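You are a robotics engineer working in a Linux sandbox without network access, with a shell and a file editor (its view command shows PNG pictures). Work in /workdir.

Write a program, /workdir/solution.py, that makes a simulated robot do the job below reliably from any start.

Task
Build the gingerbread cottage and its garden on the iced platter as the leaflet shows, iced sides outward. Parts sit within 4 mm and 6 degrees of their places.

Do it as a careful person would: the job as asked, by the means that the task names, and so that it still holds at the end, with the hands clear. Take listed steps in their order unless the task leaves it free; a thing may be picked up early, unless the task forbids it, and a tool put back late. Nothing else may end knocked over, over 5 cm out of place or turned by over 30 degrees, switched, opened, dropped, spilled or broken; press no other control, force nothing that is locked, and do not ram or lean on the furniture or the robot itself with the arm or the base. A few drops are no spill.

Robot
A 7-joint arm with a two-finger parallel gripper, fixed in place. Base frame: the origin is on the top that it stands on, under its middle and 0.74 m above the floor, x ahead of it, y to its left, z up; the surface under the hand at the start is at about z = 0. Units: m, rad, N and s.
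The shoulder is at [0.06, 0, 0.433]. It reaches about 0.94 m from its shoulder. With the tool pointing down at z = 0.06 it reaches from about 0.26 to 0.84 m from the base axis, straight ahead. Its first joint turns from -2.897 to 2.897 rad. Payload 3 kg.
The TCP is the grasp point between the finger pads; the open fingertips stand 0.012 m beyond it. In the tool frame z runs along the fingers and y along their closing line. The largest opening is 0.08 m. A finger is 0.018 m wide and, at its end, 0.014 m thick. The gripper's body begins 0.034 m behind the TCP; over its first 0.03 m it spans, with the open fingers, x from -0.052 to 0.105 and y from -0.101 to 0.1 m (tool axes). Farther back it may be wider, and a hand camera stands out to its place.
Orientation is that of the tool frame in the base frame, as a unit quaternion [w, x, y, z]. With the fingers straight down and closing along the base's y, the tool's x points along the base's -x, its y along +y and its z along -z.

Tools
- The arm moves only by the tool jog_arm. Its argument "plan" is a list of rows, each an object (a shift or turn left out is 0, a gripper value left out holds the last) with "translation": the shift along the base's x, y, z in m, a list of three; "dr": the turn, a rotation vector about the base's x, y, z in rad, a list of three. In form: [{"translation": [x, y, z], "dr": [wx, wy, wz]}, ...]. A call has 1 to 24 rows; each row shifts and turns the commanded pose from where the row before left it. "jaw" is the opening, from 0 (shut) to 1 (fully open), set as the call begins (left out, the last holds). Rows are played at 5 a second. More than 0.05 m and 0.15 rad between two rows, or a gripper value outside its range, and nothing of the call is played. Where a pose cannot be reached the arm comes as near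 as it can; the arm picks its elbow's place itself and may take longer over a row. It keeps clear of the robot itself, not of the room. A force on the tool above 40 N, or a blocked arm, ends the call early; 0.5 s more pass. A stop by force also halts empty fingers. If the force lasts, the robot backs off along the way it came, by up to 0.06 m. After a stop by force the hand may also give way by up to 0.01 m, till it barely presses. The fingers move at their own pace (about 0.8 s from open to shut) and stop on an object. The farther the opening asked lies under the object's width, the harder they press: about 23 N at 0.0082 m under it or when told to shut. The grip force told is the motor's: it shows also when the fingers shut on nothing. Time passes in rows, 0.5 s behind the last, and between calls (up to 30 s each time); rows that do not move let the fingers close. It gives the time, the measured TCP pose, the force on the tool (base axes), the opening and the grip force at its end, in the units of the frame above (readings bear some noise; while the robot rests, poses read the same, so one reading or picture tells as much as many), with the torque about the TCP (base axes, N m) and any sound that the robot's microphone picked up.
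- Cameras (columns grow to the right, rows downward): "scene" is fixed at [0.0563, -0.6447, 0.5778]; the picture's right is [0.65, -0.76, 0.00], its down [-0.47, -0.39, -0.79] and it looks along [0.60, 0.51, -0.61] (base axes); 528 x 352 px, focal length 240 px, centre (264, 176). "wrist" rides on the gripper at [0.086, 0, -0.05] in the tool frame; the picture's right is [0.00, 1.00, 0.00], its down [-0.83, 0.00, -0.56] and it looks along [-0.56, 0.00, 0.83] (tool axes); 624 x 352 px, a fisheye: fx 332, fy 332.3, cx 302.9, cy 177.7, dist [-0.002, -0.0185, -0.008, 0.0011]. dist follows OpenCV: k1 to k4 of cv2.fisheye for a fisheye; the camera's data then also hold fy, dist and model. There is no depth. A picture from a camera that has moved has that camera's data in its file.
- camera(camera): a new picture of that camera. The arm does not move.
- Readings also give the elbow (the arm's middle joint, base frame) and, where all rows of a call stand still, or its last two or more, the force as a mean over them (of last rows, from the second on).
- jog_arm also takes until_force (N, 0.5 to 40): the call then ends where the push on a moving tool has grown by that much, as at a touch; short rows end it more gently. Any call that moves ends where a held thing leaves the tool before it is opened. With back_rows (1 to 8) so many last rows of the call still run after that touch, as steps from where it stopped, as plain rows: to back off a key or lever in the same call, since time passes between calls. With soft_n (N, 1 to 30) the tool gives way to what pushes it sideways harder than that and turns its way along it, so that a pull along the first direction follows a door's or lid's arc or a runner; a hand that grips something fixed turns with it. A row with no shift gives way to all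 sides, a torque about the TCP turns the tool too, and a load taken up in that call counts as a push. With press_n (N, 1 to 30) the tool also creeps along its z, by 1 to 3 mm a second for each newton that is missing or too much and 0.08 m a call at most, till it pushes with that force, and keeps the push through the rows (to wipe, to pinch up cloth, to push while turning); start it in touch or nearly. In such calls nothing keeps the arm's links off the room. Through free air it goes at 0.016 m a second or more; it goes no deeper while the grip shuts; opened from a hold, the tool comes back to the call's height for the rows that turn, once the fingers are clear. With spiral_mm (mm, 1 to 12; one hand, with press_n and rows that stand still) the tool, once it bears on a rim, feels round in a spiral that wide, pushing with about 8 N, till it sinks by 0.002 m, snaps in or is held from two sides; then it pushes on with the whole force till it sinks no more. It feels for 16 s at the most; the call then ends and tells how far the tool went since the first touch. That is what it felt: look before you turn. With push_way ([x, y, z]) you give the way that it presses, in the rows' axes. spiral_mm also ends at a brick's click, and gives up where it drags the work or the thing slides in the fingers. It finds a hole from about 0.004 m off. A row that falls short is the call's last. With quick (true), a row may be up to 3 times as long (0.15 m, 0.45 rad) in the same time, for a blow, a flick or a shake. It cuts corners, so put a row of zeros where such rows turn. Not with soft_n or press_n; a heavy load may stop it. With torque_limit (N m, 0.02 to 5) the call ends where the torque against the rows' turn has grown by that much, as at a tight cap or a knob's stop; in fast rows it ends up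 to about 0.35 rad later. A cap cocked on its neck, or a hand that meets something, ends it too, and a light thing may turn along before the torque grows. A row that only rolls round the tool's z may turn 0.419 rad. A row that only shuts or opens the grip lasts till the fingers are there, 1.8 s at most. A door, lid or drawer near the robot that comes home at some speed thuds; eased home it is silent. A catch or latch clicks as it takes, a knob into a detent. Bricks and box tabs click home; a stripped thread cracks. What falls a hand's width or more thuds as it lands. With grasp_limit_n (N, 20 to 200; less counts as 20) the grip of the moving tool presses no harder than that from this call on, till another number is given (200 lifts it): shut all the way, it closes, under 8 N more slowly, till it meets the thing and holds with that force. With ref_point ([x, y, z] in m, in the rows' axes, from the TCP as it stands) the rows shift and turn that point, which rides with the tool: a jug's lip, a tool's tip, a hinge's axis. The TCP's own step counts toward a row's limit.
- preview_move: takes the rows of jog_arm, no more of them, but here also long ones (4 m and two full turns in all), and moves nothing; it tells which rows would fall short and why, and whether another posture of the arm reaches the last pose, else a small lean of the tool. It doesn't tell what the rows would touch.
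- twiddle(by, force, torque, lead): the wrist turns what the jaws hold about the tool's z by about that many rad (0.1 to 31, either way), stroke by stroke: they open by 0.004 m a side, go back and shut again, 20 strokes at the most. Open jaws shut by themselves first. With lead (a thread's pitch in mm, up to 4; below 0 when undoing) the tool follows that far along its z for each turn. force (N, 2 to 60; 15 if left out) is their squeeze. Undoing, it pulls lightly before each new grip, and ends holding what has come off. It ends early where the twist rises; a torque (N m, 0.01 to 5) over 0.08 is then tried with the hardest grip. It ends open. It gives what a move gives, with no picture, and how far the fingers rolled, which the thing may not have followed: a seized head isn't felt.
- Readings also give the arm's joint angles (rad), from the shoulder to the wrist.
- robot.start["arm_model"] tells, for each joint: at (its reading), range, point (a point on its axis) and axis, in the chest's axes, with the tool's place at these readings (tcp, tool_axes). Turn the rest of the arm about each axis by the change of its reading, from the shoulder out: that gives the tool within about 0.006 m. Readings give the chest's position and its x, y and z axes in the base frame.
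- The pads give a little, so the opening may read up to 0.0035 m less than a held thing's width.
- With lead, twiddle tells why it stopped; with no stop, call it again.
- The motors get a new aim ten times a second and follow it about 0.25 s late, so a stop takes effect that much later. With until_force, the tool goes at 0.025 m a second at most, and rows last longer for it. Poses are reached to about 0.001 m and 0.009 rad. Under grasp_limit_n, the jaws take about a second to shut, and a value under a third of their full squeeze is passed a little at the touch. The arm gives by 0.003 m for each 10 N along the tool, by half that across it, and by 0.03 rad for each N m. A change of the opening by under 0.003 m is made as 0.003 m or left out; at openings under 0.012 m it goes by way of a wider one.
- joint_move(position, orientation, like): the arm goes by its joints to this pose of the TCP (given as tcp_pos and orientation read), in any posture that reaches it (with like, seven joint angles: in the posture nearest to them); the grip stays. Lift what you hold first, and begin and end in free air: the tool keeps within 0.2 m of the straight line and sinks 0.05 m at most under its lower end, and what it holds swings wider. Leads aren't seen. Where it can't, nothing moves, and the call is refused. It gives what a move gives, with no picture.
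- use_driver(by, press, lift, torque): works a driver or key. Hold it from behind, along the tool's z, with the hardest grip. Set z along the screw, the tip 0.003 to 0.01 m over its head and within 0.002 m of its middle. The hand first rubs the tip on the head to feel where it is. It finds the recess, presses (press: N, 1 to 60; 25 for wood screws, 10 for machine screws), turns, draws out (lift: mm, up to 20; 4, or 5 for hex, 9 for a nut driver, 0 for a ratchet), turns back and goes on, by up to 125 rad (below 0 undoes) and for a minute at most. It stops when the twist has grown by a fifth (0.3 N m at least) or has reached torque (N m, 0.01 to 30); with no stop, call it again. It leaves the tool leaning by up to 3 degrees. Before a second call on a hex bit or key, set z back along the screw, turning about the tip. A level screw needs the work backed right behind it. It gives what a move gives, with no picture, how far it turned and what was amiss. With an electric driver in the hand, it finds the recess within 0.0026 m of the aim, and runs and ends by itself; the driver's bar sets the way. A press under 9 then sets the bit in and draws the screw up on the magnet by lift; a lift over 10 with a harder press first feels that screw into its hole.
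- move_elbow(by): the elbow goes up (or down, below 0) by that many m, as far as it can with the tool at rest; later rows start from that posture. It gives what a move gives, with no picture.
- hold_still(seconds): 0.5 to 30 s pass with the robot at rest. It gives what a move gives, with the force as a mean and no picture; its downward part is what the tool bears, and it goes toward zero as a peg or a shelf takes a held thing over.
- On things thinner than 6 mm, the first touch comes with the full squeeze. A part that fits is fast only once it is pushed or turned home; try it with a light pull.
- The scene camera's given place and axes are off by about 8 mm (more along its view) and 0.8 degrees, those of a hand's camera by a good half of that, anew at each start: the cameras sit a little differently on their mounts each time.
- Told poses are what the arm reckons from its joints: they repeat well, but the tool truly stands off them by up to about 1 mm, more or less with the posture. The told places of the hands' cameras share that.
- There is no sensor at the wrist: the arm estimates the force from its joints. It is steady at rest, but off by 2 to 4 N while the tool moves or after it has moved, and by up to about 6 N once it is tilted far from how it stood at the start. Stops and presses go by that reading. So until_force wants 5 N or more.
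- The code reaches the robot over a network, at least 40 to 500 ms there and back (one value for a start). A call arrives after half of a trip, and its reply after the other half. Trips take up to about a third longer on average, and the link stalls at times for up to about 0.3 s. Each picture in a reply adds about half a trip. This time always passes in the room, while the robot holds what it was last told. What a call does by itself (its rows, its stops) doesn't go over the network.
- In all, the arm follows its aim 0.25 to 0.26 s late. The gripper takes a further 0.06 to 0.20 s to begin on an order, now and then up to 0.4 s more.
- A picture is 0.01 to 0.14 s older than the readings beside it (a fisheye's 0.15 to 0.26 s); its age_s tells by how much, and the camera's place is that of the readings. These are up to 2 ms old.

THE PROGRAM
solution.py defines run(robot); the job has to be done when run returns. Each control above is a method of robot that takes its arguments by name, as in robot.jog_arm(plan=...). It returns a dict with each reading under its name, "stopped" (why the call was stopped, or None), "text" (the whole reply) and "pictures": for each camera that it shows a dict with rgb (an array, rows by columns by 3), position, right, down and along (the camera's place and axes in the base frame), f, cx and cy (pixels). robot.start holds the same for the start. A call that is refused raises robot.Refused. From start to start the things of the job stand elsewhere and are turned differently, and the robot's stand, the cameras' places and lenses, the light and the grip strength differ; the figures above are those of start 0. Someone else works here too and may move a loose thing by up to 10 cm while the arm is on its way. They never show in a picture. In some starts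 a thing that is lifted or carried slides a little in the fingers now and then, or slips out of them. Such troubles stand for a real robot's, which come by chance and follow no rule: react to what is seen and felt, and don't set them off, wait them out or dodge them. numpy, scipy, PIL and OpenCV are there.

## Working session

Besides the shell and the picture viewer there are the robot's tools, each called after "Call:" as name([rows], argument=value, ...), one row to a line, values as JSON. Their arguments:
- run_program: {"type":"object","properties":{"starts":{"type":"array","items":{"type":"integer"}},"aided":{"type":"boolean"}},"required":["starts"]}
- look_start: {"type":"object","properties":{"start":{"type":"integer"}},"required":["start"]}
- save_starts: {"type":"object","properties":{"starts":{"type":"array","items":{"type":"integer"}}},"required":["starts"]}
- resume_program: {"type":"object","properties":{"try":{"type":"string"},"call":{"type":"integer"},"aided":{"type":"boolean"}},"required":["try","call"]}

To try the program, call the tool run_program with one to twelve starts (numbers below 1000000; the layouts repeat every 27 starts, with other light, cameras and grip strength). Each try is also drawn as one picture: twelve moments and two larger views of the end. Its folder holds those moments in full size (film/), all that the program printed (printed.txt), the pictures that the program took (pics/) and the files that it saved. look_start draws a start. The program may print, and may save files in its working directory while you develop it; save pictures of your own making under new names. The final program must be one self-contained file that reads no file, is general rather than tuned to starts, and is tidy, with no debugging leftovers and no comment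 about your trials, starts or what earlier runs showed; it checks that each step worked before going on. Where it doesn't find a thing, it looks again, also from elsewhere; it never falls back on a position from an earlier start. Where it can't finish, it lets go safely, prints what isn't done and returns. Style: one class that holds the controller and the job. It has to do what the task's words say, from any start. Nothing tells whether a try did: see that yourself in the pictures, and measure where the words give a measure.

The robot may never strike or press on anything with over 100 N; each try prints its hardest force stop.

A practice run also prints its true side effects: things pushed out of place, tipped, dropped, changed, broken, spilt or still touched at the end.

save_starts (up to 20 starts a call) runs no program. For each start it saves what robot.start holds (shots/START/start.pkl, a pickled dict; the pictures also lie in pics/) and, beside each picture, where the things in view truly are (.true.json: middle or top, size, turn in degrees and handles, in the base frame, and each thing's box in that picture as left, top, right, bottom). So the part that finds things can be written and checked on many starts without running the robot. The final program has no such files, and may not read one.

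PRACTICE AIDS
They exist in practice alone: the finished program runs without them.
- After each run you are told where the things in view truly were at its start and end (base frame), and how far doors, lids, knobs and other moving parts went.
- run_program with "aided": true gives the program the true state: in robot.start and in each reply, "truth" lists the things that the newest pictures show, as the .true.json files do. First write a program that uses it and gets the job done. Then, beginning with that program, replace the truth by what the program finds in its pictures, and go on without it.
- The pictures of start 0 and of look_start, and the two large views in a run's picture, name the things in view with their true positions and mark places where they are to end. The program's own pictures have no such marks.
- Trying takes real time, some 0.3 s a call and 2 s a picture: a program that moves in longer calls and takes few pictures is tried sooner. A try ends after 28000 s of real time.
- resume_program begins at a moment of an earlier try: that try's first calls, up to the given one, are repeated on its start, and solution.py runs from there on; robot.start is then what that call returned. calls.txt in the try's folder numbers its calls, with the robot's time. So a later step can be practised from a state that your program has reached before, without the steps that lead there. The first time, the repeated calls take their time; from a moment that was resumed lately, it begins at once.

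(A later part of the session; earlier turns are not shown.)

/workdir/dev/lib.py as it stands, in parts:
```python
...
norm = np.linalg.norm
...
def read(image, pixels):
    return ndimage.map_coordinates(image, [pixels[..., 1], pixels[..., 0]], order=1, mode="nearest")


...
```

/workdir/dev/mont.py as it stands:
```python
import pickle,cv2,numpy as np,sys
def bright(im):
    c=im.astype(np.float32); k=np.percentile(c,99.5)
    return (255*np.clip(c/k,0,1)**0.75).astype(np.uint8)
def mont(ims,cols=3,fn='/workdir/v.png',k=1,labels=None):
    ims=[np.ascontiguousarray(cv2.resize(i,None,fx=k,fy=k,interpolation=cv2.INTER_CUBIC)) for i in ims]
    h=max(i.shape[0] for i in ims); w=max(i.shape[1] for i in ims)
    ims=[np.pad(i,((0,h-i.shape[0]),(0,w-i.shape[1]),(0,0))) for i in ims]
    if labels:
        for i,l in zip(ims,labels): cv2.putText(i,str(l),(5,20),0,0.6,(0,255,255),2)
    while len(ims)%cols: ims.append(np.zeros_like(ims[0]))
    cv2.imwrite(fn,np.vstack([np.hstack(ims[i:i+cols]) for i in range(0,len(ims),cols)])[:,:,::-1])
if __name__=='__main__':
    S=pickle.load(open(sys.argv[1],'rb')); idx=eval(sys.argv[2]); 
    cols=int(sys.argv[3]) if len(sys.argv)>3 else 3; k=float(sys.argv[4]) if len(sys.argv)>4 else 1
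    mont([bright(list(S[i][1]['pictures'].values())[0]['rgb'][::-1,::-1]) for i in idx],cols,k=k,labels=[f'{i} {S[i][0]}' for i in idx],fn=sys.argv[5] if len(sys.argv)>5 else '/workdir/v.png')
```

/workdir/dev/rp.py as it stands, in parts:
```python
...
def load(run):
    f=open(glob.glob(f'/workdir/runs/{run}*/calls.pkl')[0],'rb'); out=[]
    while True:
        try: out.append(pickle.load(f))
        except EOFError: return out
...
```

Call:
run_program(starts=[0,2,4,5,9,10,11,14,22,23], aided=true)

```text
start 0: the program ran to its end; ended at 1145 s after 613 calls; force stops 0; side effects: none; picture: runs/015_start0/film.png
truly, at the start (base frame, m): gingerbread door gable middle [0.515, -0.05, 0.071], turned 90.0 degrees; gingerbread heart gable middle [0.435, -0.05, 0.071], turned 90.0 degrees; gingerbread wall middle [0.52, 0.485, 0.045], turned 90.0 degrees; gingerbread wall middle [0.6, 0.485, 0.045], turned 90.0 degrees; gingerbread roof middle [0.6, -0.05, 0.053], turned 90.0 degrees; gingerbread roof middle [0.68, -0.05, 0.053], turned 90.0 degrees; striped candy stick middle [0.685, 0.235, 0.027], turned 179.0 degrees; forked gingerbread tree middle [0.435, 0.445, 0.056], turned 90.0 degrees; arched gingerbread tree middle [0.435, 0.55, 0.056], turned 90.0 degrees; gingerbread fence middle [0.68, 0.445, 0.031], turned 90.0 degrees; gingerbread fence middle [0.68, 0.55, 0.031], turned 90.0 degrees; yellow flower lollipop middle [0.52, 0.595, 0.046], turned 90.0 degrees; pink flower lollipop middle [0.6, 0.595, 0.046], turned 90.0 degrees; gingerbread cottage leaflet middle [0.251, 0.218, 0.133], turned 85.0 degrees; iced platter middle [0.52, 0.235, 0.025], turned 90.0 degrees; green pastry board middle [0.56, 0.235, 0.014], turned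 90.0 degrees
truly, at the end (base frame, m): gingerbread door gable middle [0.515, -0.05, 0.071], turned 90.0 degrees; gingerbread heart gable middle [0.435, -0.05, 0.071], turned 90.0 degrees; gingerbread wall middle [0.52, 0.485, 0.045], turned 90.0 degrees; gingerbread wall middle [0.6, 0.485, 0.045], turned 90.0 degrees; gingerbread roof middle [0.6, -0.05, 0.053], turned 90.0 degrees; gingerbread roof middle [0.68, -0.05, 0.053], turned 90.0 degrees; striped candy stick middle [0.685, 0.235, 0.027], turned 180.0 degrees; forked gingerbread tree middle [0.435, 0.445, 0.056], turned 90.0 degrees; arched gingerbread tree middle [0.435, 0.55, 0.056], turned 90.0 degrees; gingerbread fence middle [0.68, 0.445, 0.031], turned 90.0 degrees; gingerbread fence middle [0.68, 0.55, 0.031], turned 90.0 degrees; yellow flower lollipop middle [0.58, 0.305, 0.058], turned 90.0 degrees; pink flower lollipop middle [0.561, 0.353, 0.058], turned 90.0 degrees; iced platter middle [0.52, 0.235, 0.025], turned 90.0 degrees; green pastry board middle [0.56, 0.235, 0.014], turned 90.0 degrees; gingerbread cottage leaflet middle [0.251, 0.218, 0.133], turned 85.0 degrees

start 2: the program ran to its end; ended at 920 s after 512 calls; force stops 0; side effects: none; picture: runs/015_start2/film.png
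truly, at the start (base frame, m): gingerbread door gable middle [0.515, -0.1, 0.071], turned 90.0 degrees; gingerbread heart gable middle [0.435, -0.1, 0.071], turned 90.0 degrees; gingerbread wall middle [0.52, 0.435, 0.045], turned 90.0 degrees; gingerbread wall middle [0.6, 0.435, 0.045], turned 90.0 degrees; gingerbread roof middle [0.6, -0.1, 0.053], turned 90.0 degrees; gingerbread roof middle [0.68, -0.1, 0.053], turned 90.0 degrees; striped candy stick middle [0.685, 0.185, 0.027], turned 179.0 degrees; forked gingerbread tree middle [0.435, 0.395, 0.056], turned 90.0 degrees; arched gingerbread tree middle [0.435, 0.5, 0.056], turned 90.0 degrees; gingerbread fence middle [0.68, 0.395, 0.031], turned 90.0 degrees; gingerbread fence middle [0.68, 0.5, 0.031], turned 90.0 degrees; yellow flower lollipop middle [0.52, 0.545, 0.046], turned 90.0 degrees; pink flower lollipop middle [0.6, 0.545, 0.046], turned 90.0 degrees; iced platter middle [0.52, 0.185, 0.025], turned 90.0 degrees; gingerbread cottage leaflet middle [0.252, 0.15, 0.133], turned 93.0 degrees; green pastry board middle [0.56, 0.185, 0.014], turned 90.0 degrees
truly, at the end (base frame, m): gingerbread door gable middle [0.515, -0.1, 0.071], turned 90.0 degrees; gingerbread heart gable middle [0.435, -0.1, 0.071], turned 90.0 degrees; gingerbread wall middle [0.52, 0.435, 0.045], turned 90.0 degrees; gingerbread wall middle [0.6, 0.435, 0.045], turned 90.0 degrees; gingerbread roof middle [0.6, -0.1, 0.053], turned 90.0 degrees; gingerbread roof middle [0.68, -0.1, 0.053], turned 90.0 degrees; striped candy stick middle [0.685, 0.185, 0.027], turned 180.0 degrees; forked gingerbread tree middle [0.435, 0.395, 0.056], turned 90.0 degrees; arched gingerbread tree middle [0.435, 0.5, 0.056], turned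 90.0 degrees; gingerbread fence middle [0.68, 0.395, 0.031], turned 90.0 degrees; gingerbread fence middle [0.68, 0.5, 0.031], turned 90.0 degrees; yellow flower lollipop middle [0.581, 0.254, 0.058], turned 89.0 degrees; pink flower lollipop middle [0.562, 0.302, 0.058], turned 90.0 degrees; iced platter middle [0.521, 0.184, 0.025], turned 90.0 degrees; green pastry board middle [0.56, 0.185, 0.014], turned 90.0 degrees; gingerbread cottage leaflet middle [0.252, 0.15, 0.133], turned 93.0 degrees

start 4: the program ran to its end; ended at 621 s after 329 calls; force stops 0; side effects: none; picture: runs/015_start4/film.png
truly, at the start (base frame, m): gingerbread door gable middle [0.293, -0.294, 0.071], turned 45.0 degrees; gingerbread heart gable middle [0.237, -0.237, 0.071], turned 45.0 degrees; gingerbread wall middle [0.675, 0.081, 0.045], turned 45.0 degrees; gingerbread wall middle [0.732, 0.025, 0.045], turned 45.0 degrees; gingerbread roof middle [0.353, -0.354, 0.053], turned 45.0 degrees; gingerbread roof middle [0.41, -0.41, 0.053], turned 45.0 degrees; striped candy stick middle [0.615, -0.212, 0.027], turned 134.0 degrees; forked gingerbread tree middle [0.587, 0.113, 0.056], turned 45.0 degrees; arched gingerbread tree middle [0.661, 0.187, 0.056], turned 45.0 degrees; gingerbread fence middle [0.76, -0.06, 0.031], turned 45.0 degrees; gingerbread fence middle [0.834, 0.014, 0.031], turned 45.0 degrees; yellow flower lollipop middle [0.753, 0.159, 0.046], turned 45.0 degrees; pink flower lollipop middle [0.81, 0.102, 0.046], turned 45.0 degrees; iced platter middle [0.498, -0.096, 0.025], turned 45.0 degrees; green pastry board middle [0.527, -0.124, 0.014], turned 45.0 degrees; gingerbread cottage leaflet middle [0.333, 0.111, 0.133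], turned 45.0 degrees
truly, at the end (base frame, m): gingerbread door gable middle [0.293, -0.294, 0.071], turned 45.0 degrees; gingerbread heart gable middle [0.237, -0.237, 0.071], turned 45.0 degrees; gingerbread wall middle [0.675, 0.081, 0.045], turned 45.0 degrees; gingerbread wall middle [0.732, 0.025, 0.045], turned 45.0 degrees; gingerbread roof middle [0.353, -0.354, 0.053], turned 45.0 degrees; gingerbread roof middle [0.41, -0.41, 0.053], turned 45.0 degrees; striped candy stick middle [0.615, -0.212, 0.027], turned 134.0 degrees; forked gingerbread tree middle [0.587, 0.113, 0.056], turned 45.0 degrees; arched gingerbread tree middle [0.661, 0.187, 0.056], turned 45.0 degrees; gingerbread fence middle [0.76, -0.06, 0.031], turned 45.0 degrees; gingerbread fence middle [0.834, 0.014, 0.031], turned 45.0 degrees; yellow flower lollipop middle [0.591, -0.083, 0.058], turned 45.0 degrees; pink flower lollipop middle [0.785, 0.119, 0.016], turned -12.0 degrees; green pastry board middle [0.527, -0.124, 0.014], turned 45.0 degrees; iced platter middle [0.499, -0.096, 0.025], turned 45.0 degrees; gingerbread cottage leaflet middle [0.333, 0.111, 0.133], turned 45.0 degrees

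start 5: the program ran to its end; ended at 1109 s after 612 calls; force stops 0; side effects: none; picture: runs/015_start5/film.png
truly, at the start (base frame, m): gingerbread door gable middle [0.293, -0.294, 0.071], turned 45.0 degrees; gingerbread heart gable middle [0.237, -0.237, 0.071], turned 45.0 degrees; gingerbread wall middle [0.675, 0.081, 0.045], turned 45.0 degrees; gingerbread wall middle [0.732, 0.025, 0.045], turned 45.0 degrees; gingerbread roof middle [0.353, -0.354, 0.053], turned 45.0 degrees; gingerbread roof middle [0.41, -0.41, 0.053], turned 45.0 degrees; striped candy stick middle [0.615, -0.212, 0.027], turned 134.0 degrees; forked gingerbread tree middle [0.587, 0.113, 0.056], turned 45.0 degrees; arched gingerbread tree middle [0.661, 0.187, 0.056], turned 45.0 degrees; gingerbread fence middle [0.76, -0.06, 0.031], turned 45.0 degrees; gingerbread fence middle [0.834, 0.014, 0.031], turned 45.0 degrees; yellow flower lollipop middle [0.753, 0.159, 0.046], turned 45.0 degrees; pink flower lollipop middle [0.81, 0.102, 0.046], turned 45.0 degrees; iced platter middle [0.498, -0.096, 0.025], turned 45.0 degrees; green pastry board middle [0.527, -0.124, 0.014], turned 45.0 degrees; gingerbread cottage leaflet middle [0.349, 0.106, 0.133], turned 47.0 degrees
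truly, at the end (base frame, m): gingerbread door gable middle [0.293, -0.294, 0.071], turned 45.0 degrees; gingerbread heart gable middle [0.237, -0.237, 0.071], turned 45.0 degrees; gingerbread wall middle [0.675, 0.081, 0.045], turned 45.0 degrees; gingerbread wall middle [0.732, 0.025, 0.045], turned 45.0 degrees; gingerbread roof middle [0.354, -0.354, 0.053], turned 45.0 degrees; gingerbread roof middle [0.41, -0.41, 0.053], turned 45.0 degrees; striped candy stick middle [0.615, -0.212, 0.027], turned 134.0 degrees; forked gingerbread tree middle [0.587, 0.113, 0.056], turned 45.0 degrees; arched gingerbread tree middle [0.661, 0.187, 0.056], turned 45.0 degrees; gingerbread fence middle [0.76, -0.06, 0.031], turned 45.0 degrees; gingerbread fence middle [0.834, 0.014, 0.031], turned 45.0 degrees; yellow flower lollipop middle [0.595, -0.085, 0.058], turned 45.0 degrees; pink flower lollipop middle [0.607, -0.045, 0.058], turned 46.0 degrees; iced platter middle [0.499, -0.096, 0.025], turned 45.0 degrees; green pastry board middle [0.527, -0.124, 0.014], turned 45.0 degrees; gingerbread cottage leaflet middle [0.349, 0.106, 0.133], turned 47.0 degrees

start 9: the program ran to its end; ended at 969 s after 583 calls; force stops 0; side effects: none; picture: runs/015_start9/film.png
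truly, at the start (base frame, m): gingerbread door gable middle [0.465, 0.0, 0.071], turned 90.0 degrees; gingerbread heart gable middle [0.385, 0.0, 0.071], turned 90.0 degrees; gingerbread wall middle [0.47, 0.535, 0.045], turned 90.0 degrees; gingerbread wall middle [0.55, 0.535, 0.045], turned 90.0 degrees; gingerbread roof middle [0.55, 0.0, 0.053], turned 90.0 degrees; gingerbread roof middle [0.63, 0.0, 0.053], turned 90.0 degrees; striped candy stick middle [0.635, 0.285, 0.027], turned 179.0 degrees; forked gingerbread tree middle [0.385, 0.495, 0.056], turned 90.0 degrees; arched gingerbread tree middle [0.385, 0.6, 0.056], turned 90.0 degrees; gingerbread fence middle [0.63, 0.495, 0.031], turned 90.0 degrees; gingerbread fence middle [0.63, 0.6, 0.031], turned 90.0 degrees; iced platter middle [0.47, 0.285, 0.025], turned 90.0 degrees; green pastry board middle [0.51, 0.285, 0.014], turned 90.0 degrees
truly, at the end (base frame, m): gingerbread door gable middle [0.465, 0.0, 0.071], turned 90.0 degrees; gingerbread heart gable middle [0.385, 0.0, 0.071], turned 90.0 degrees; gingerbread wall middle [0.47, 0.535, 0.045], turned 90.0 degrees; gingerbread wall middle [0.55, 0.535, 0.045], turned 90.0 degrees; gingerbread roof middle [0.55, 0.0, 0.053], turned 90.0 degrees; gingerbread roof middle [0.63, 0.0, 0.053], turned 90.0 degrees; striped candy stick middle [0.635, 0.285, 0.027], turned 180.0 degrees; forked gingerbread tree middle [0.385, 0.495, 0.056], turned 90.0 degrees; arched gingerbread tree middle [0.385, 0.6, 0.056], turned 90.0 degrees; gingerbread fence middle [0.63, 0.495, 0.031], turned 90.0 degrees; gingerbread fence middle [0.63, 0.6, 0.031], turned 90.0 degrees; yellow flower lollipop middle [0.533, 0.356, 0.058], turned 90.0 degrees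; pink flower lollipop middle [0.514, 0.404, 0.058], turned 90.0 degrees; iced platter middle [0.472, 0.286, 0.025], turned 90.0 degrees; green pastry board middle [0.51, 0.285, 0.014], turned 90.0 degrees; gingerbread cottage leaflet middle [0.225, 0.223, 0.133], turned 91.0 degrees

start 10: the program ran to its end; ended at 1022 s after 615 calls; force stops 0; side effects: gc flower1 broken; picture: runs/015_start10/film.png
truly, at the start (base frame, m): gingerbread door gable middle [0.515, -0.05, 0.071], turned 90.0 degrees; gingerbread heart gable middle [0.435, -0.05, 0.071], turned 90.0 degrees; gingerbread wall middle [0.52, 0.485, 0.045], turned 90.0 degrees; gingerbread wall middle [0.6, 0.485, 0.045], turned 90.0 degrees; gingerbread roof middle [0.6, -0.05, 0.053], turned 90.0 degrees; gingerbread roof middle [0.68, -0.05, 0.053], turned 90.0 degrees; striped candy stick middle [0.685, 0.235, 0.027], turned 179.0 degrees; forked gingerbread tree middle [0.435, 0.445, 0.056], turned 90.0 degrees; arched gingerbread tree middle [0.435, 0.55, 0.056], turned 90.0 degrees; gingerbread fence middle [0.68, 0.445, 0.031], turned 90.0 degrees; gingerbread fence middle [0.68, 0.55, 0.031], turned 90.0 degrees; yellow flower lollipop middle [0.52, 0.595, 0.046], turned 90.0 degrees; pink flower lollipop middle [0.6, 0.595, 0.046], turned 90.0 degrees; yellow t-shirt middle [0.042, 0.395, 0.032], its own corners (two of the hem, then the upper outer ends) [[0.103, 0.398, 0.002], [0.049, 0.392, 0.001], [0.008, 0.496, 0.001], [0.092, 0.317, 0.001]], the middle of its top edge [-0.041, 0.404, 0.003], 19% lying open; gingerbread cottage leaflet middle [0.261, 0.221, 0.133], turned 89.0 degrees; folded green t-shirt middle [0.055, 0.72, 0.031], turned -89.0 degrees
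truly, at the end (base frame, m): gingerbread door gable middle [0.515, -0.05, 0.071], turned 90.0 degrees; gingerbread heart gable middle [0.435, -0.05, 0.071], turned 90.0 degrees; gingerbread wall middle [0.52, 0.485, 0.045], turned 90.0 degrees; gingerbread wall middle [0.6, 0.485, 0.045], turned 90.0 degrees; gingerbread roof middle [0.6, -0.05, 0.053], turned 90.0 degrees; gingerbread roof middle [0.68, -0.05, 0.053], turned 90.0 degrees; striped candy stick middle [0.685, 0.235, 0.027], turned 180.0 degrees; forked gingerbread tree middle [0.435, 0.445, 0.056], turned 90.0 degrees; arched gingerbread tree middle [0.435, 0.55, 0.056], turned 90.0 degrees; gingerbread fence middle [0.68, 0.445, 0.031], turned 90.0 degrees; gingerbread fence middle [0.68, 0.55, 0.031], turned 90.0 degrees; yellow flower lollipop middle [0.578, 0.314, 0.058], turned 90.0 degrees; pink flower lollipop middle [0.558, 0.347, 0.058], turned 90.0 degrees; iced platter middle [0.518, 0.234, 0.025], turned 90.0 degrees; green pastry board middle [0.56, 0.235, 0.014], turned 90.0 degrees; gingerbread cottage leaflet middle [0.261, 0.221, 0.133], turned 89.0 degrees

start 11: the program ran to its end; ended at 867 s after 506 calls; force stops 0; side effects: gc flower0 broken; gc flower1 broken; picture: runs/015_start11/film.png
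truly, at the start (base frame, m): gingerbread door gable middle [0.515, -0.1, 0.071], turned 90.0 degrees; gingerbread heart gable middle [0.435, -0.1, 0.071], turned 90.0 degrees; gingerbread wall middle [0.52, 0.435, 0.045], turned 90.0 degrees; gingerbread wall middle [0.6, 0.435, 0.045], turned 90.0 degrees; gingerbread roof middle [0.6, -0.1, 0.053], turned 90.0 degrees; gingerbread roof middle [0.68, -0.1, 0.053], turned 90.0 degrees; striped candy stick middle [0.685, 0.185, 0.027], turned 179.0 degrees; forked gingerbread tree middle [0.435, 0.395, 0.056], turned 90.0 degrees; arched gingerbread tree middle [0.435, 0.5, 0.056], turned 90.0 degrees; gingerbread fence middle [0.68, 0.395, 0.031], turned 90.0 degrees; gingerbread fence middle [0.68, 0.5, 0.031], turned 90.0 degrees; yellow flower lollipop middle [0.52, 0.545, 0.046], turned 90.0 degrees; pink flower lollipop middle [0.6, 0.545, 0.046], turned 90.0 degrees; iced platter middle [0.52, 0.185, 0.025], turned 90.0 degrees; green pastry board middle [0.56, 0.185, 0.014], turned 90.0 degrees; gingerbread cottage leaflet middle [0.244, 0.232, 0.133], turned 92.0 degrees
truly, at the end (base frame, m): gingerbread door gable middle [0.515, -0.1, 0.071], turned 90.0 degrees; gingerbread heart gable middle [0.435, -0.1, 0.071], turned 90.0 degrees; gingerbread wall middle [0.52, 0.435, 0.045], turned 90.0 degrees; gingerbread wall middle [0.6, 0.435, 0.045], turned 90.0 degrees; gingerbread roof middle [0.6, -0.1, 0.053], turned 90.0 degrees; gingerbread roof middle [0.68, -0.1, 0.053], turned 90.0 degrees; striped candy stick middle [0.685, 0.185, 0.027], turned 180.0 degrees; forked gingerbread tree middle [0.435, 0.395, 0.056], turned 90.0 degrees; arched gingerbread tree middle [0.435, 0.5, 0.056], turned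 90.0 degrees; gingerbread fence middle [0.68, 0.395, 0.031], turned 90.0 degrees; gingerbread fence middle [0.68, 0.5, 0.031], turned 90.0 degrees; yellow flower lollipop middle [0.592, 0.26, 0.056], turned 96.0 degrees; pink flower lollipop middle [0.561, 0.298, 0.058], turned 89.0 degrees; iced platter middle [0.522, 0.185, 0.025], turned 89.0 degrees; green pastry board middle [0.56, 0.185, 0.014], turned 90.0 degrees; gingerbread cottage leaflet middle [0.244, 0.232, 0.133], turned 92.0 degrees

start 14: the program ran to its end; ended at 1380 s after 614 calls; force stops 0; side effects: none; picture: runs/015_start14/film.png
truly, at the start (base frame, m): gingerbread door gable middle [0.515, -0.05, 0.071], turned 90.0 degrees; gingerbread heart gable middle [0.435, -0.05, 0.071], turned 90.0 degrees; gingerbread wall middle [0.52, 0.485, 0.045], turned 90.0 degrees; gingerbread wall middle [0.6, 0.485, 0.045], turned 90.0 degrees; gingerbread roof middle [0.6, -0.05, 0.053], turned 90.0 degrees; gingerbread roof middle [0.68, -0.05, 0.053], turned 90.0 degrees; striped candy stick middle [0.685, 0.235, 0.027], turned 179.0 degrees; forked gingerbread tree middle [0.435, 0.445, 0.056], turned 90.0 degrees; arched gingerbread tree middle [0.435, 0.55, 0.056], turned 90.0 degrees; gingerbread fence middle [0.68, 0.445, 0.031], turned 90.0 degrees; gingerbread fence middle [0.68, 0.55, 0.031], turned 90.0 degrees; yellow flower lollipop middle [0.52, 0.595, 0.046], turned 90.0 degrees; pink flower lollipop middle [0.6, 0.595, 0.046], turned 90.0 degrees
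truly, at the end (base frame, m): gingerbread door gable middle [0.515, -0.05, 0.071], turned 90.0 degrees; gingerbread heart gable middle [0.435, -0.05, 0.071], turned 90.0 degrees; gingerbread wall middle [0.52, 0.485, 0.045], turned 90.0 degrees; gingerbread wall middle [0.6, 0.485, 0.045], turned 90.0 degrees; gingerbread roof middle [0.6, -0.05, 0.053], turned 90.0 degrees; gingerbread roof middle [0.68, -0.05, 0.053], turned 90.0 degrees; striped candy stick middle [0.685, 0.235, 0.027], turned 180.0 degrees; forked gingerbread tree middle [0.435, 0.445, 0.056], turned 90.0 degrees; arched gingerbread tree middle [0.435, 0.55, 0.056], turned 90.0 degrees; gingerbread fence middle [0.68, 0.445, 0.031], turned 90.0 degrees; gingerbread fence middle [0.68, 0.55, 0.031], turned 90.0 degrees; yellow flower lollipop middle [0.579, 0.315, 0.058], turned 89.0 degrees; pink flower lollipop middle [0.561, 0.348, 0.058], turned 91.0 degrees; iced platter middle [0.52, 0.235, 0.025], turned 90.0 degrees; green pastry board middle [0.56, 0.235, 0.014], turned 90.0 degrees; gingerbread cottage leaflet middle [0.248, 0.228, 0.133], turned 93.0 degrees

start 22: the program ran to its end; ended at 717 s after 376 calls; force stops 0; side effects: none; picture: runs/015_start22/film.png
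truly, at the start (base frame, m): gingerbread door gable middle [0.465, -0.05, 0.071], turned 90.0 degrees; gingerbread heart gable middle [0.385, -0.05, 0.071], turned 90.0 degrees; gingerbread wall middle [0.47, 0.485, 0.045], turned 90.0 degrees; gingerbread wall middle [0.55, 0.485, 0.045], turned 90.0 degrees; gingerbread roof middle [0.55, -0.05, 0.053], turned 90.0 degrees; gingerbread roof middle [0.63, -0.05, 0.053], turned 90.0 degrees; striped candy stick middle [0.635, 0.235, 0.027], turned 179.0 degrees; forked gingerbread tree middle [0.385, 0.445, 0.056], turned 90.0 degrees; arched gingerbread tree middle [0.385, 0.55, 0.056], turned 90.0 degrees; gingerbread fence middle [0.63, 0.445, 0.031], turned 90.0 degrees; gingerbread fence middle [0.63, 0.55, 0.031], turned 90.0 degrees; yellow flower lollipop middle [0.47, 0.595, 0.046], turned 90.0 degrees; pink flower lollipop middle [0.55, 0.595, 0.046], turned 90.0 degrees; gingerbread cottage leaflet middle [0.222, 0.249, 0.133], turned 92.0 degrees; iced platter middle [0.47, 0.235, 0.025], turned 90.0 degrees; green pastry board middle [0.51, 0.235, 0.014], turned 90.0 degrees
truly, at the end (base frame, m): gingerbread door gable middle [0.465, -0.05, 0.071], turned 90.0 degrees; gingerbread heart gable middle [0.385, -0.05, 0.071], turned 90.0 degrees; gingerbread wall middle [0.47, 0.485, 0.045], turned 90.0 degrees; gingerbread wall middle [0.55, 0.485, 0.045], turned 90.0 degrees; gingerbread roof middle [0.55, -0.05, 0.053], turned 90.0 degrees; gingerbread roof middle [0.63, -0.05, 0.053], turned 90.0 degrees; striped candy stick middle [0.635, 0.235, 0.027], turned 179.0 degrees; forked gingerbread tree middle [0.385, 0.445, 0.056], turned 90.0 degrees; arched gingerbread tree middle [0.385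, 0.55, 0.056], turned 90.0 degrees; gingerbread fence middle [0.63, 0.445, 0.031], turned 90.0 degrees; gingerbread fence middle [0.63, 0.55, 0.031], turned 90.0 degrees; yellow flower lollipop middle [0.531, 0.306, 0.058], turned 90.0 degrees; pink flower lollipop middle [0.51, 0.354, 0.058], turned 90.0 degrees; iced platter middle [0.47, 0.235, 0.025], turned 90.0 degrees; green pastry board middle [0.51, 0.235, 0.014], turned 90.0 degrees; gingerbread cottage leaflet middle [0.222, 0.249, 0.133], turned 92.0 degrees

start 23: the program ran to its end; ended at 680 s after 390 calls; force stops 0; side effects: gc flower0 broken; gc flower1 broken; picture: runs/015_start23/film.png
truly, at the start (base frame, m): gingerbread door gable middle [0.465, -0.05, 0.071], turned 90.0 degrees; gingerbread heart gable middle [0.385, -0.05, 0.071], turned 90.0 degrees; gingerbread wall middle [0.47, 0.485, 0.045], turned 90.0 degrees; gingerbread wall middle [0.55, 0.485, 0.045], turned 90.0 degrees; gingerbread roof middle [0.55, -0.05, 0.053], turned 90.0 degrees; gingerbread roof middle [0.63, -0.05, 0.053], turned 90.0 degrees; striped candy stick middle [0.635, 0.235, 0.027], turned 179.0 degrees; forked gingerbread tree middle [0.385, 0.445, 0.056], turned 90.0 degrees; arched gingerbread tree middle [0.385, 0.55, 0.056], turned 90.0 degrees; gingerbread fence middle [0.63, 0.445, 0.031], turned 90.0 degrees; gingerbread fence middle [0.63, 0.55, 0.031], turned 90.0 degrees; yellow flower lollipop middle [0.47, 0.595, 0.046], turned 90.0 degrees; pink flower lollipop middle [0.55, 0.595, 0.046], turned 90.0 degrees; iced platter middle [0.47, 0.235, 0.025], turned 90.0 degrees; green pastry board middle [0.51, 0.235, 0.014], turned 90.0 degrees; gingerbread cottage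 leaflet middle [0.222, 0.255, 0.133], turned 93.0 degrees
truly, at the end (base frame, m): gingerbread door gable middle [0.465, -0.05, 0.071], turned 90.0 degrees; gingerbread heart gable middle [0.385, -0.05, 0.071], turned 90.0 degrees; gingerbread wall middle [0.47, 0.485, 0.045], turned 90.0 degrees; gingerbread wall middle [0.55, 0.485, 0.045], turned 90.0 degrees; gingerbread roof middle [0.55, -0.05, 0.053], turned 90.0 degrees; gingerbread roof middle [0.63, -0.05, 0.053], turned 90.0 degrees; striped candy stick middle [0.635, 0.235, 0.027], turned 180.0 degrees; forked gingerbread tree middle [0.385, 0.445, 0.056], turned 90.0 degrees; arched gingerbread tree middle [0.385, 0.55, 0.056], turned 90.0 degrees; gingerbread fence middle [0.63, 0.445, 0.031], turned 90.0 degrees; gingerbread fence middle [0.63, 0.55, 0.031], turned 90.0 degrees; yellow flower lollipop middle [0.52, 0.31, 0.056], turned 94.0 degrees; pink flower lollipop middle [0.509, 0.36, 0.058], turned 90.0 degrees; green pastry board middle [0.51, 0.235, 0.014], turned 90.0 degrees; iced platter middle [0.469, 0.236, 0.025], turned 90.0 degrees; gingerbread cottage leaflet middle [0.222, 0.255, 0.133], turned 93.0 degrees
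```

```bash
cd /workdir; grep -h "TROUBLE\|SEED\|STOP\|LOST" runs/015_*/log.txt | cut -c1-150 | sed 's/^\[[0-9 ]*\]//' | sort | uniq -c; cd dev; cat > t21.py <<'EOF'
import pickle,glob,numpy as np,collections,sys
np.set_printoptions(precision=1,suppress=True)
R=[]
for f in sorted(glob.glob(f'/workdir/runs/{sys.argv[1]}_*/out.pkl')):
    o=pickle.load(open(f,'rb')); R+=o
    print(f.split('/')[3],' '.join(f"{r['t0']}{r['mode'][0:2]}{r['t1']['tilt']}>{r['t2']}>{r['t3']['tilt']}" for r in o)); print('     ',[round(r['g'][1]) for r in o])
for key in('mode','op'):
    for up in (True,False):
        d=collections.defaultdict(list)
        for r in R:
            if (r['t0']<=2)==up: d[r[key]].append(r['t3']['tilt']<=3)
        print(key,'from upright' if up else 'from lean',{k:f'{sum(v)}/{len(v)}' for k,v in d.items()})
EOF
python3 t21.py 015
```

```text
      2  SEED
      1  STOP jog_arm stopped in row 5: the force on the tool changed by as much as was asked; the commanded pose now lies on the row's line, as far 
      1  STOP jog_arm stopped in row 7: the force on the tool changed by as much as was asked; the commanded pose now lies on the row's line, as far 
      1  STOP jog_arm stopped in row 7: the held thing left the tool; the commanded pose is now the measured one [0.3, -0.3, -0.9] []
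      1  TROUBLE Dropped()
     41  TROUBLE Stuck('the hand did not get to where it should')
      3  TROUBLE Stuck('the pink lollipop is not where it was')
015_start0 0ha0>5>9 9re1>10>10 10ha1>10>10 10re1>0>0 0re1>4>9 9pr0>3>9 9re3>10>10 10ha1>1>1 1ga1>10>10 0ha0>10>10 10ha1>0>0 0ze0>3>10 10pr1>5>10 10re0>11>10 10ga1>10>10 10ha0>0>0 0pr0>2>10 10ze1>0>0
      [20, 20, 19, 20, 20, 20, 20, 20, 19, 19, 20, 20, 20, 20, 21, 21, 21, 21]
015_start10 0re0>0>0 0re0>0>1 1ha0>0>0 0pr0>0>0 0ze0>4>11 11ze1>10>10 10pr3>11>11 11re4>11>11 11ze2>11>11 0re0>4>10 10ha2>3>11 11pr2>11>11 11pr0>11>11 11ze0>0>0 0ga0>11>11 11ha2>11>11 11pr2>11>11 11ga3>11>11
      [21, 21, 20, 21, 21, 21, 21, 21, 22, 20, 21, 22, 21, 21, 22, 21, 21, 20]
015_start11 0ha0>3>3 3pr0>0>0 0re0>5>5 5pr1>10>10 10ze1>11>11 11ze5>11>11 11ze0>0>0 0re0>2>12 12ga2>11>11 0ha0>9>10 10pr1>10>10 10ga1>5>11 11pr0>7>11 11pr1>3>3 3re3>11>11 11pr2>11>11 11ze2>11>11 11pr1>5>11
      [27, 25, 24, 17, 18, 18, 18, 18, 18, 18, 18, 18, 18, 18, 18, 19, 19, 18]
015_start14 0ha0>5>10 10re1>6>10 10ze1>0>0 0ze0>4>17 17ha1>11>11 11ha2>11>11 11ga2>11>11 11re2>11>11 11re1>11>11 0ha1>10>10 10pr0>9>10 10ze2>11>11 11re2>10>10 10ha2>1>1 1ze0>11>11 11ze3>11>11 11ga2>11>11 11ha2>11>11
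      [18, 18, 18, 18, 18, 19, 19, 19, 19, 27, 18, 18, 18, 19, 19, 19, 19, 19]
015_start2 0re0>0>0 0pr0>5>10 10ha2>3>3 3pr1>10>10 10ha1>2>15 15ga0>10>10 10re0>2>10 10ze4>11>11 11ga5>11>11 0ze0>2>2 2ga2>11>11 11re1>4>10 10re2>11>11 11ha1>9>10 10pr1>2>14 14pr0>10>10 10pr1>4>14 14ga1>1>0
      [22, 19, 20, 20, 20, 19, 20, 20, 20, 20, 19, 20, 18, 19, 19, 19, 18, 18]
015_start22 0pr0>10>10 10pr0>0>0 0ze0>0>0 0pr0>4>9 9ga0>0>0 0pr1>1>1 1ze0>0>0 0ga0>0>0 0re0>6>9 0re1>1>1 1ze1>10>10 10ze1>10>10 10pr1>4>10 10re1>10>10 10ga1>0>0
      [19, 20, 20, 20, 20, 20, 20, 20, 20, 19, 20, 21, 21, 21, 21]
015_start23 0ze0>2>10 10ga2>11>11 11pr4>12>12 12ha3>11>11 11pr2>0>0 0pr3>11>11 11pr7>12>12 12ze4>12>12 12pr0>5>20 0ga0>0>0 0re0>9>5 5re1>5>11 11ze1>11>11 11ze3>12>12
      [18, 18, 19, 19, 20, 20, 19, 19, 20, 19, 18, 20, 20, 19]
015_start4 0ga0>4>9 9pr0>9>9 9re0>10>9 9pr0>6>9 9ha1>0>0 0ze0>4>9 9ha1>10>10 10pr1>0>0 0pr0>4>4
      [20, 20, 20, 20, 19, 20, 20, 19, 20]
015_start5 0re0>0>0 0ga0>4>10 10pr1>10>10 10pr0>10>10 10ze1>11>11 11ga3>11>11 11ga4>11>11 11ha2>2>2 2pr1>0>0 0ha1>10>10 10re1>11>11 11ga0>4>11 11ze3>11>11 11re3>11>11 11re2>11>11 11pr2>12>12 12ze1>11>11 11ha8>12>12
      [16, 16, 16, 16, 16, 16, 17, 16, 16, 16, 16, 15, 16, 16, 16, 16, 16, 16]
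015_start9 0pr0>0>0 0ga0>10>10 10ha0>1>1 1ha1>8>10 10re1>2>10 10pr2>10>10 10ze3>11>11 11re2>10>10 10ha2>10>10 0ga1>10>10 10ha1>10>10 10re0>0>0 0ga0>10>10 10re1>10>10 10re1>10>10 10ha1>4>13 13ga0>3>10 10ze0>2>2
      [20, 20, 20, 20, 20, 20, 20, 20, 19, 20, 20, 20, 20, 20, 20, 20, 20, 20]
mode from upright {'hard': '2/9', 'relax': '5/11', 'gap': '2/10', 'zero': '3/10', 'press': '4/10'}
mode from lean {'relax': '2/24', 'hard': '8/22', 'press': '5/31', 'gap': '3/16', 'zero': '5/21'}
op from upright {np.float64(15.0): '7/32', np.float64(10.5): '4/9', np.float64(25.0): '5/9'}
op from lean {np.float64(15.0): '11/61', np.float64(10.5): '9/32', np.float64(25.0): '3/21'}
```

```bash
cd /workdir/dev; python3 - <<'EOF'
exec(open('rp.py').read())
import collections,re
for run in ('015_start10','015_start11','015_start23','015_start0','015_start5','015_start14','015_start9','015_start2'):
    C=load(run); O=pickle.load(open(f'/workdir/runs/{run}/out.pkl','rb'))
    print(run,' '.join(f"{o['mode'][:2]}({norm(C[o['i1']-1][2]['wrist_force'][:2]):.0f},{C[o['i1']-1][2]['wrist_force'][2]:.0f})" for o in O))
    if run=='015_start23':
        print(O[-1]['t3']); print(C[O[-1]['i1']-1][2]['text'])
        print(collections.Counter(re.sub(r'[-\d.]+','',l)[:40] for c in C if not isinstance(c[2],str) for l in c[2]['text'].split('\n')))
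EOF
grep -c "did not get" ../runs/015*/log.txt; grep -B3 -m2 "did not get" ../runs/015_start22/log.txt | cut -c1-170;  grep -B5 -A3 "left the tool" ../runs/015_start4/log.txt | cut -c1-170
```

```text
015_start10 re(3,10) re(1,6) ha(2,7) pr(2,3) ze(2,3) ze(2,0) pr(1,1) re(1,9) ze(4,10) re(3,5) ha(1,7) pr(2,10) pr(2,2) ze(0,-0) ga(2,1) ha(1,9) pr(1,4) ga(1,0)
015_start11 ha(1,7) pr(0,2) re(1,4) pr(1,2) ze(1,1) ze(1,2) ze(1,1) re(1,1) ga(1,1) ha(2,7) pr(1,4) ga(1,0) pr(1,6) pr(2,5) re(3,-0) pr(0,1) ze(1,6) pr(1,4)
015_start23 ze(1,3) ga(1,2) pr(1,5) ha(2,12) pr(1,4) pr(4,3) pr(2,6) ze(2,4) pr(1,2) ga(1,1) re(2,1) re(1,5) ze(1,1) ze(2,4)
{'name': 'pink flower lollipop', 'centre': [0.509, 0.36, 0.058], 'size': [0.026, 0.008, 0.068], 'yaw': 90.0, 'tilt': 12, 'foot_top_z': [0.022, 0.094]}
t: 635.6
tcp_pos: [0.5096, 0.3548, 0.0827]
orientation: [-0.001, 0.708, 0.706, -0.001]
wrist_force: [0.4, 2.2, 4.2]
wrist_torque: [-0.02, 0.14, 0.05]
opening: 0.0035
gripper_force: 20.1
joint angles: [1.374, 0.904, -0.658, 1.983, 0.984, 0.616, 1.611]
elbow: [0.1658, 0.2732, 0.577]
joints allow a turn about the tool's z of: [0.524, -6.283]
chest position: [0.0002, 0.0001, 0.4331]
chest axes: [[1.0, 0.0, 0.0], [0.0, 1.0, 0.0], [0.0, 0.0, 1.0]]
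Counter({'t: ': 291, 'tcp_pos: [, , ]': 291, 'orientation: [, , , ]': 291, 'wrist_force: [, , ]': 291, 'wrist_torque: [, , ]': 291, 'opening: ': 291, 'gripper_force: ': 291, 'joint angles: [, , , , , , ]': 291, 'elbow: [, , ]': 291, 'chest position: [, , ]': 291, 'chest axes: [[, , ], [, , ], [, , ]]': 291, "joints allow a turn about the tool's z o": 259, 'taken': 100, 'mean force: [, , ]': 45, 'out of reach, approached as far as the a': 9, 'stopped in row : the force on the tool c': 2})
015_start0 ha(2,10) re(1,4) ha(1,6) re(1,6) re(1,5) pr(1,4) re(1,4) ha(2,9) ga(1,2) ha(2,8) ha(2,7) ze(0,2) pr(2,3) re(3,10) ga(1,2) ha(1,10) pr(1,4) ze(2,2)
015_start5 re(2,1) ga(2,1) pr(1,2) pr(1,0) ze(0,2) ga(1,2) ga(2,0) ha(1,5) pr(1,1) ha(4,12) re(1,5) ga(2,1) ze(1,4) re(1,9) re(0,11) pr(2,6) ze(1,0) ha(2,12)
015_start14 ha(2,9) re(2,5) ze(2,4) ze(2,-0) ha(1,8) ha(2,8) ga(4,2) re(4,7) re(1,10) ha(3,10) pr(2,4) ze(3,3) re(3,12) ha(2,11) ze(2,2) ze(1,3) ga(2,2) ha(4,8)
015_start9 pr(1,2) ga(1,-0) ha(0,9) ha(1,8) re(3,4) pr(1,1) ze(3,-0) re(1,2) ha(2,6) ga(1,-0) ha(1,7) re(1,4) ga(2,-0) re(1,6) re(0,6) ha(2,7) ga(1,1) ze(1,1)
../runs/015_start0/log.txt:0
../runs/015_start10/log.txt:0
../runs/015_start11/log.txt:8
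../runs/015_start14/log.txt:0
../runs/015_start2/log.txt:8
../runs/015_start22/log.txt:14
../runs/015_start23/log.txt:9
../runs/015_start4/log.txt:0
../runs/015_start5/log.txt:0
../runs/015_start9/log.txt:2
[54 99] plan yellow lollipop grip [ 0.  0. 57.] [ 0.  0. -1.] [1. 0. 0.] goal [60. 75. 24.  0. -0.  0.] 1.0
[60 111]  meas yellow lollipop [ 60.2  73.8  24.2 -10.1  -0.   -0.3] d [-0.1 -0.1  0.   0.   0.1  0. ] 103 0.86 arm [ 0.2 -0.2 -0.5] true [60. 82. 58.] y90.0 t10
[76 140] TRIAL 10 press 10.5 [60.7 75.1 23.8  0.1 -0.   0.1] 0 0 0
[76 140] TROUBLE Stuck('the hand did not get to where it should')
[76 140] plan yellow lollipop grip [ 0.  0. 57.] [ 0.  0. -1.] [1. 0. 0.] goal [60. 75. 24.  0. -0.  0.] 1.0
[80 148]  meas yellow lollipop [61.  75.4 24.1  0.4 -0.2  0.1] d [ 0.3  0.3  0.3  0.3 -0.1  0. ] 104 0.85 arm [ 0.2 -0.1 -0.2] true [61. 77. 58.] y90.0 t0
[95 175] TRIAL 0 zero 15.0 [59.9 75.4 24.   0.1  0.1  0.1] 0 0 0
[95 175] TROUBLE Stuck('the hand did not get to where it should')
[287 531]  meas yellow lollipop [60.8 75.3 23.8 -0.2 -0.2 -0.1] d [-0.1  0.1  0.1  0.1 -0.1 -0.2] 100 0.82 arm [-1.1  0.4 -0.1] true [63. 76. 58.] y45.0 t0
[313 580]  meas yellow lollipop [60.3 74.6 24.   1.9 -3.3 -0. ] d [-0.1 -0.1  0.3  2.  -2.9 -0. ] 134 0.83 arm [-0.8  0.4 -0.2] true [60. 75. 58.] y45.0 t4
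[313 580] TRIAL 0 press 15.0 [60.4 74.7 23.6 -0.2 -0.4 -0. ] 0 4 4
[313 580] plan pink lollipop grip [ 0.  0. 57.] [ 0.  0. -1.] [1. 0. 0.] goal [ 40. 118.  24.   0.   0.   0.] 0.8
[321 600]  meas pink lollipop [ 80.5 359.9  10.5  -0.3  -0.4  -0.6] d [ 0.5 -0.1 -1.5 -0.3 -0.4 -0.6] 90 0.83 arm [0.1 0.5 0. ] true [ 82. 361.  46.] y45.0 t0
[329 621] STOP jog_arm stopped in row 7: the held thing left the tool; the commanded pose is now the measured one [0.3, -0.3, -0.9] []
[329 621] TROUBLE Dropped()Traceback (most recent call last):
  File "<stdin>", line 5, in <module>
  File "<stdin>", line 5, in <genexpr>
KeyError: 'wrist_force'
```

```bash
cd /workdir/dev; cat > t22.py <<'EOF'
exec(open('rp.py').read())
run=sys.argv[1]; C=load(run); O=pickle.load(open(f'/workdir/runs/{run}/out.pkl','rb'))
G=[i for i,(n,k,r) in enumerate(C) if n=='jog_arm' and k.get('jaw')==0]
for g,o in zip(G,O):
    f=lambda i:C[i][2].get('wrist_force'); tq=lambda i:C[i][2].get('wrist_torque')
    print(o['name'][:4],o['t0'],o['mode'],'grip',g,round(C[g][2]['opening']*1000,1),C[g][2]['gripper_force'],np.round(np.subtract(f(g),f(g-1)),1),np.round(np.subtract(tq(g),tq(g-1)),2),'look',o['i0'],'in',o['i1']-1,f(o['i1']-1),tq(o['i1']-1),round(C[o['i1']-1][2]['opening']*1000,1),o['t1']['tilt'],o['t3']['tilt'])
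EOF
python3 t22.py 015_start23; python3 t22.py 015_start11 | head -12; tail -3 ../runs/015_start23/calls.txt | cut -c1-200; python3 - <<'EOF'
exec(open('rp.py').read())
import collections
d=collections.defaultdict(float)
for r in glob.glob('/workdir/runs/01[2345]*/calls.pkl'):
    n=r.split('/')[3]; C=load(n+'/../'+n); d[n.split('start')[1]]=max(d[n.split('start')[1]],max(c[2].get('gripper_force',0) for c in C if not isinstance(c[2],str)))
print(dict(d))
EOF
cat > ../solution.py <<'EOF'
def run(robot):
    robot.hold_still(seconds=0.5)
EOF
```

```text
yell 0 zero grip 30 6.0 18.2 [ 0.6 -0.3 -0.2] [-0.02  0.03  0.01] look 34 in 37 [0.3, 1.4, 3.4] [0.0, 0.03, -0.03] 6.0 0 10
yell 10 gap grip 64 5.0 18.1 [-0.1  0.9 -1.3] [-0.05  0.03 -0.04] look 67 in 70 [1.2, -0.4, 1.9] [0.18, 0.14, 0.07] 5.0 2 11
yell 11 press grip 83 4.7 19.3 [-0.2  0.5  0.6] [-0.03 -0.02  0.  ] look 86 in 89 [0.2, -0.8, 4.9] [-0.09, 0.2, -0.01] 4.7 4 12
yell 12 hard grip 102 4.3 18.7 [ 0.  -0.1  0.1] [ 0.03 -0.01  0.01] look 105 in 108 [1.2, -2.1, 12.1] [-0.07, 0.14, 0.01] 4.3 3 11
yell 11 press grip 122 4.0 19.5 [0.2 0.2 0.2] [-0.02  0.02  0.  ] look 125 in 128 [-0.8, -0.1, 3.6] [0.0, -0.09, -0.01] 4.0 2 0
yell 0 press grip 141 4.0 19.5 [-0.1  0.   0.1] [0.01 0.   0.  ] look 144 in 147 [-0.2, 4.1, 2.7] [0.01, 0.0, 0.04] 4.0 3 11
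yell 11 press grip 160 4.0 19.1 [-0.9 -1.3  0.5] [ 0.13 -0.09  0.  ] look 163 in 166 [-2.2, -0.5, 6.1] [-0.11, -0.07, -0.05] 4.0 7 12
yell 12 zero grip 179 4.0 19.6 [-0.1 -0.1 -0.7] [0.05 0.13 0.03] look 182 in 185 [-1.7, -0.7, 4.2] [-0.05, 0.0, -0.04] 4.0 4 12
yell 12 press grip 198 4.0 19.9 [ 0.2 -0.5 -0.4] [-0.03 -0.01 -0.02] look 201 in 204 [-1.2, 0.4, 1.7] [0.0, -0.14, -0.05] 4.0 0 20
pink 0 gap grip 222 5.0 18.8 [0.2 2.5 0.6] [-0.38 -0.01 -0.14] look 225 in 228 [-0.1, 0.7, 1.0] [-0.01, 0.08, 0.03] 5.0 0 0
pink 0 relax grip 254 4.0 17.4 [ 0.2 -0.1  0.3] [0.   0.02 0.  ] look 257 in 261 [-1.3, 2.0, 1.3] [-0.19, -0.01, -0.14] 4.0 0 5
pink 5 relax grip 288 3.5 20.0 [-1.   0.8 -0.6] [-0.04 -0.19 -0.01] look 291 in 295 [-0.9, 1.0, 5.1] [-0.03, -0.08, 0.02] 3.5 1 11
pink 11 zero grip 325 3.5 19.5 [-0.2 -0.8  1.8] [ 0.19 -0.02 -0.11] look 328 in 331 [-0.5, 0.7, 1.2] [-0.04, -0.03, -0.02] 3.5 1 11
pink 11 zero grip 361 3.5 19.9 [ 1.5 -0.4  0.5] [0.04 0.09 0.07] look 364 in 367 [0.4, 2.2, 4.2] [-0.02, 0.14, 0.05] 3.5 3 12
yell 0 hard grip 30 6.3 28.2 [-0.3  0.3  0.6] [ 0.03 -0.01  0.01] look 35 in 38 [0.5, 0.4, 7.3] [0.03, -0.07, 0.4] 6.3 0 3
yell 3 press grip 65 6.3 24.3 [0.3 0.9 0.6] [-0.05 -0.01 -0.05] look 68 in 71 [-0.3, -0.4, 2.2] [0.05, -0.23, 0.34] 6.3 0 0
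yell 0 relax grip 98 6.3 23.7 [-0.3  0.2  0.4] [-0.09  0.03 -0.03] look 101 in 105 [0.8, 0.9, 3.7] [0.14, 0.02, 0.33] 6.3 0 5
yell 5 press grip 131 5.6 16.8 [-0.2 -0.2  1.4] [-0.02  0.14 -0.14] look 134 in 137 [0.6, 1.2, 1.7] [-0.1, -0.01, 0.35] 5.6 1 10
yell 10 zero grip 163 5.0 17.2 [0.3 0.2 1.2] [-0.06  0.13 -0.1 ] look 166 in 169 [0.0, 1.3, 0.9] [-0.05, 0.05, 0.39] 5.0 1 11
yell 11 zero grip 195 5.0 17.8 [0.  0.7 0.2] [ 0.02  0.   -0.05] look 198 in 201 [-0.5, 1.1, 1.5] [-0.13, -0.12, 0.36] 5.0 5 11
yell 11 zero grip 227 4.6 17.6 [-0.5 -0.2  0. ] [ 0.08 -0.01  0.06] look 230 in 233 [-0.6, -0.3, 0.8] [0.02, 0.0, 0.29] 4.6 0 0
yell 0 relax grip 259 4.6 18.1 [-0.3  0.1  0. ] [-0.07  0.01  0.  ] look 262 in 266 [0.3, 1.4, 1.0] [0.0, 0.18, 0.24] 4.6 0 12
yell 12 gap grip 293 4.6 18.5 [ 0.1 -0.1 -0.1] [ 0.05  0.   -0.01] look 296 in 299 [0.2, 0.5, 0.9] [-0.09, 0.02, 0.46] 4.6 2 11
pink 0 hard grip 324 5.9 17.5 [-0.8 -0.1  2.5] [-0.09  0.   -0.05] look 327 in 330 [-1.5, 0.0, 7.4] [-0.1, -0.11, 0.35] 5.9 0 10
pink 10 press grip 357 5.3 17.7 [-0.9  0.7  0.2] [ 0.03 -0.2  -0.13] look 360 in 363 [-0.6, 0.5, 3.5] [-0.01, -0.11, 0.3] 5.3 1 10
pink 10 gap grip 377 5.0 17.6 [0.1 0.  0.2] [-0.02  0.   -0.01] look 380 in 383 [-0.6, 0.6, 0.2] [0.06, -0.07, 0.33] 5.0 1 11
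388 677.1 s camera
389 679.8 s jog_arm
390 679.9 s camera
{'11': 34.0, '12': 21.7, '0': 21.4, '23': 20.2, '22': 22.2, '14': 32.0, '10': 21.7, '2': 25.9, '3': 28.5, '9': 20.8, '7': 30.2, '4': 21.9, '1': 20.2, '8': 30.7, '5': 23.6, '6': 20.7}
```

```bash
cd /workdir/dev; python3 - <<'EOF'
import pickle,glob
for f in sorted(glob.glob(f'/workdir/runs/015_*/out.pkl')):
    o=pickle.load(open(f,'rb'))
    print(f.split('/')[3],' | '.join(' '.join(f"{r['g'][0]*1000:.1f}" for r in o if n in r['name']) for n in('yel','pink')))
EOF
```

```text
015_start0 7.4 7.2 7.2 7.2 7.2 7.2 7.2 7.2 7.2 | 7.0 6.8 6.8 6.8 6.8 6.8 6.8 6.8 6.8
015_start10 5.5 5.5 5.5 5.5 5.5 5.5 5.5 5.5 5.5 | 4.9 4.9 4.6 4.9 4.9 4.9 4.9 4.9 4.9
015_start11 6.3 6.3 6.3 5.6 5.0 5.0 4.6 4.6 4.6 | 5.9 5.3 5.0 5.0 4.6 4.6 4.6 4.6 4.6
015_start14 6.1 5.5 5.3 5.0 5.0 4.8 4.8 4.8 4.8 | 6.1 5.7 5.3 5.3 5.3 5.0 5.0 5.0 5.0
015_start2 6.3 5.9 5.9 5.9 5.9 5.9 5.9 5.9 5.9 | 6.6 5.9 5.9 5.9 5.9 5.9 5.9 5.9 5.9
015_start22 7.0 7.0 7.0 7.0 7.0 7.0 7.0 7.0 7.0 | 7.0 6.7 6.7 6.7 6.7 6.7
015_start23 6.0 5.0 4.7 4.3 4.0 4.0 4.0 4.0 4.0 | 5.0 4.0 3.5 3.5 3.5
015_start4 7.2 7.2 7.2 7.2 7.2 7.2 7.2 7.2 7.2 | 
015_start5 6.4 6.2 5.7 5.7 5.7 5.7 5.7 5.5 5.5 | 6.0 5.5 5.1 4.8 4.8 4.8 4.6 4.6 4.6
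015_start9 6.2 6.2 6.2 6.2 6.2 6.2 6.2 6.2 6.2 | 6.7 6.5 6.5 6.5 6.5 6.5 6.5 6.5 6.5
```

Call:
resume_program(try="runs/015_start23", call=100)

```text
start 23: the program ran to its end; ended at 162 s after 1 calls; force stops 0; side effects: none; picture: runs/016_start23/film.png
truly, at the start (base frame, m): gingerbread door gable middle [0.465, -0.05, 0.071], turned 90.0 degrees; gingerbread heart gable middle [0.385, -0.05, 0.071], turned 90.0 degrees; gingerbread wall middle [0.47, 0.485, 0.045], turned 90.0 degrees; gingerbread wall middle [0.55, 0.485, 0.045], turned 90.0 degrees; gingerbread roof middle [0.55, -0.05, 0.053], turned 90.0 degrees; gingerbread roof middle [0.63, -0.05, 0.053], turned 90.0 degrees; striped candy stick middle [0.635, 0.235, 0.027], turned 179.0 degrees; forked gingerbread tree middle [0.385, 0.445, 0.056], turned 90.0 degrees; arched gingerbread tree middle [0.385, 0.55, 0.056], turned 90.0 degrees; gingerbread fence middle [0.63, 0.445, 0.031], turned 90.0 degrees; gingerbread fence middle [0.63, 0.55, 0.031], turned 90.0 degrees; yellow flower lollipop middle [0.47, 0.595, 0.046], turned 90.0 degrees; pink flower lollipop middle [0.55, 0.595, 0.046], turned 90.0 degrees; iced platter middle [0.47, 0.235, 0.025], turned 90.0 degrees; green pastry board middle [0.51, 0.235, 0.014], turned 90.0 degrees; gingerbread cottage leaflet middle [0.222, 0.255, 0.133], turned 93.0 degrees
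truly, at the end (base frame, m): gingerbread door gable middle [0.465, -0.05, 0.071], turned 90.0 degrees; gingerbread heart gable middle [0.385, -0.05, 0.071], turned 90.0 degrees; gingerbread wall middle [0.47, 0.485, 0.045], turned 90.0 degrees; gingerbread wall middle [0.55, 0.485, 0.045], turned 90.0 degrees; gingerbread roof middle [0.55, -0.05, 0.053], turned 90.0 degrees; gingerbread roof middle [0.63, -0.05, 0.053], turned 90.0 degrees; striped candy stick middle [0.635, 0.235, 0.027], turned 179.0 degrees; forked gingerbread tree middle [0.385, 0.445, 0.056], turned 90.0 degrees; arched gingerbread tree middle [0.385, 0.55, 0.056], turned 90.0 degrees; gingerbread fence middle [0.63, 0.445, 0.031], turned 90.0 degrees; yellow flower lollipop middle [0.53, 0.305, 0.058], turned 90.0 degrees; green pastry board middle [0.51, 0.235, 0.014], turned 90.0 degrees; iced platter middle [0.47, 0.236, 0.025], turned 90.0 degrees; gingerbread cottage leaflet middle [0.222, 0.255, 0.133], turned 93.0 degrees
```

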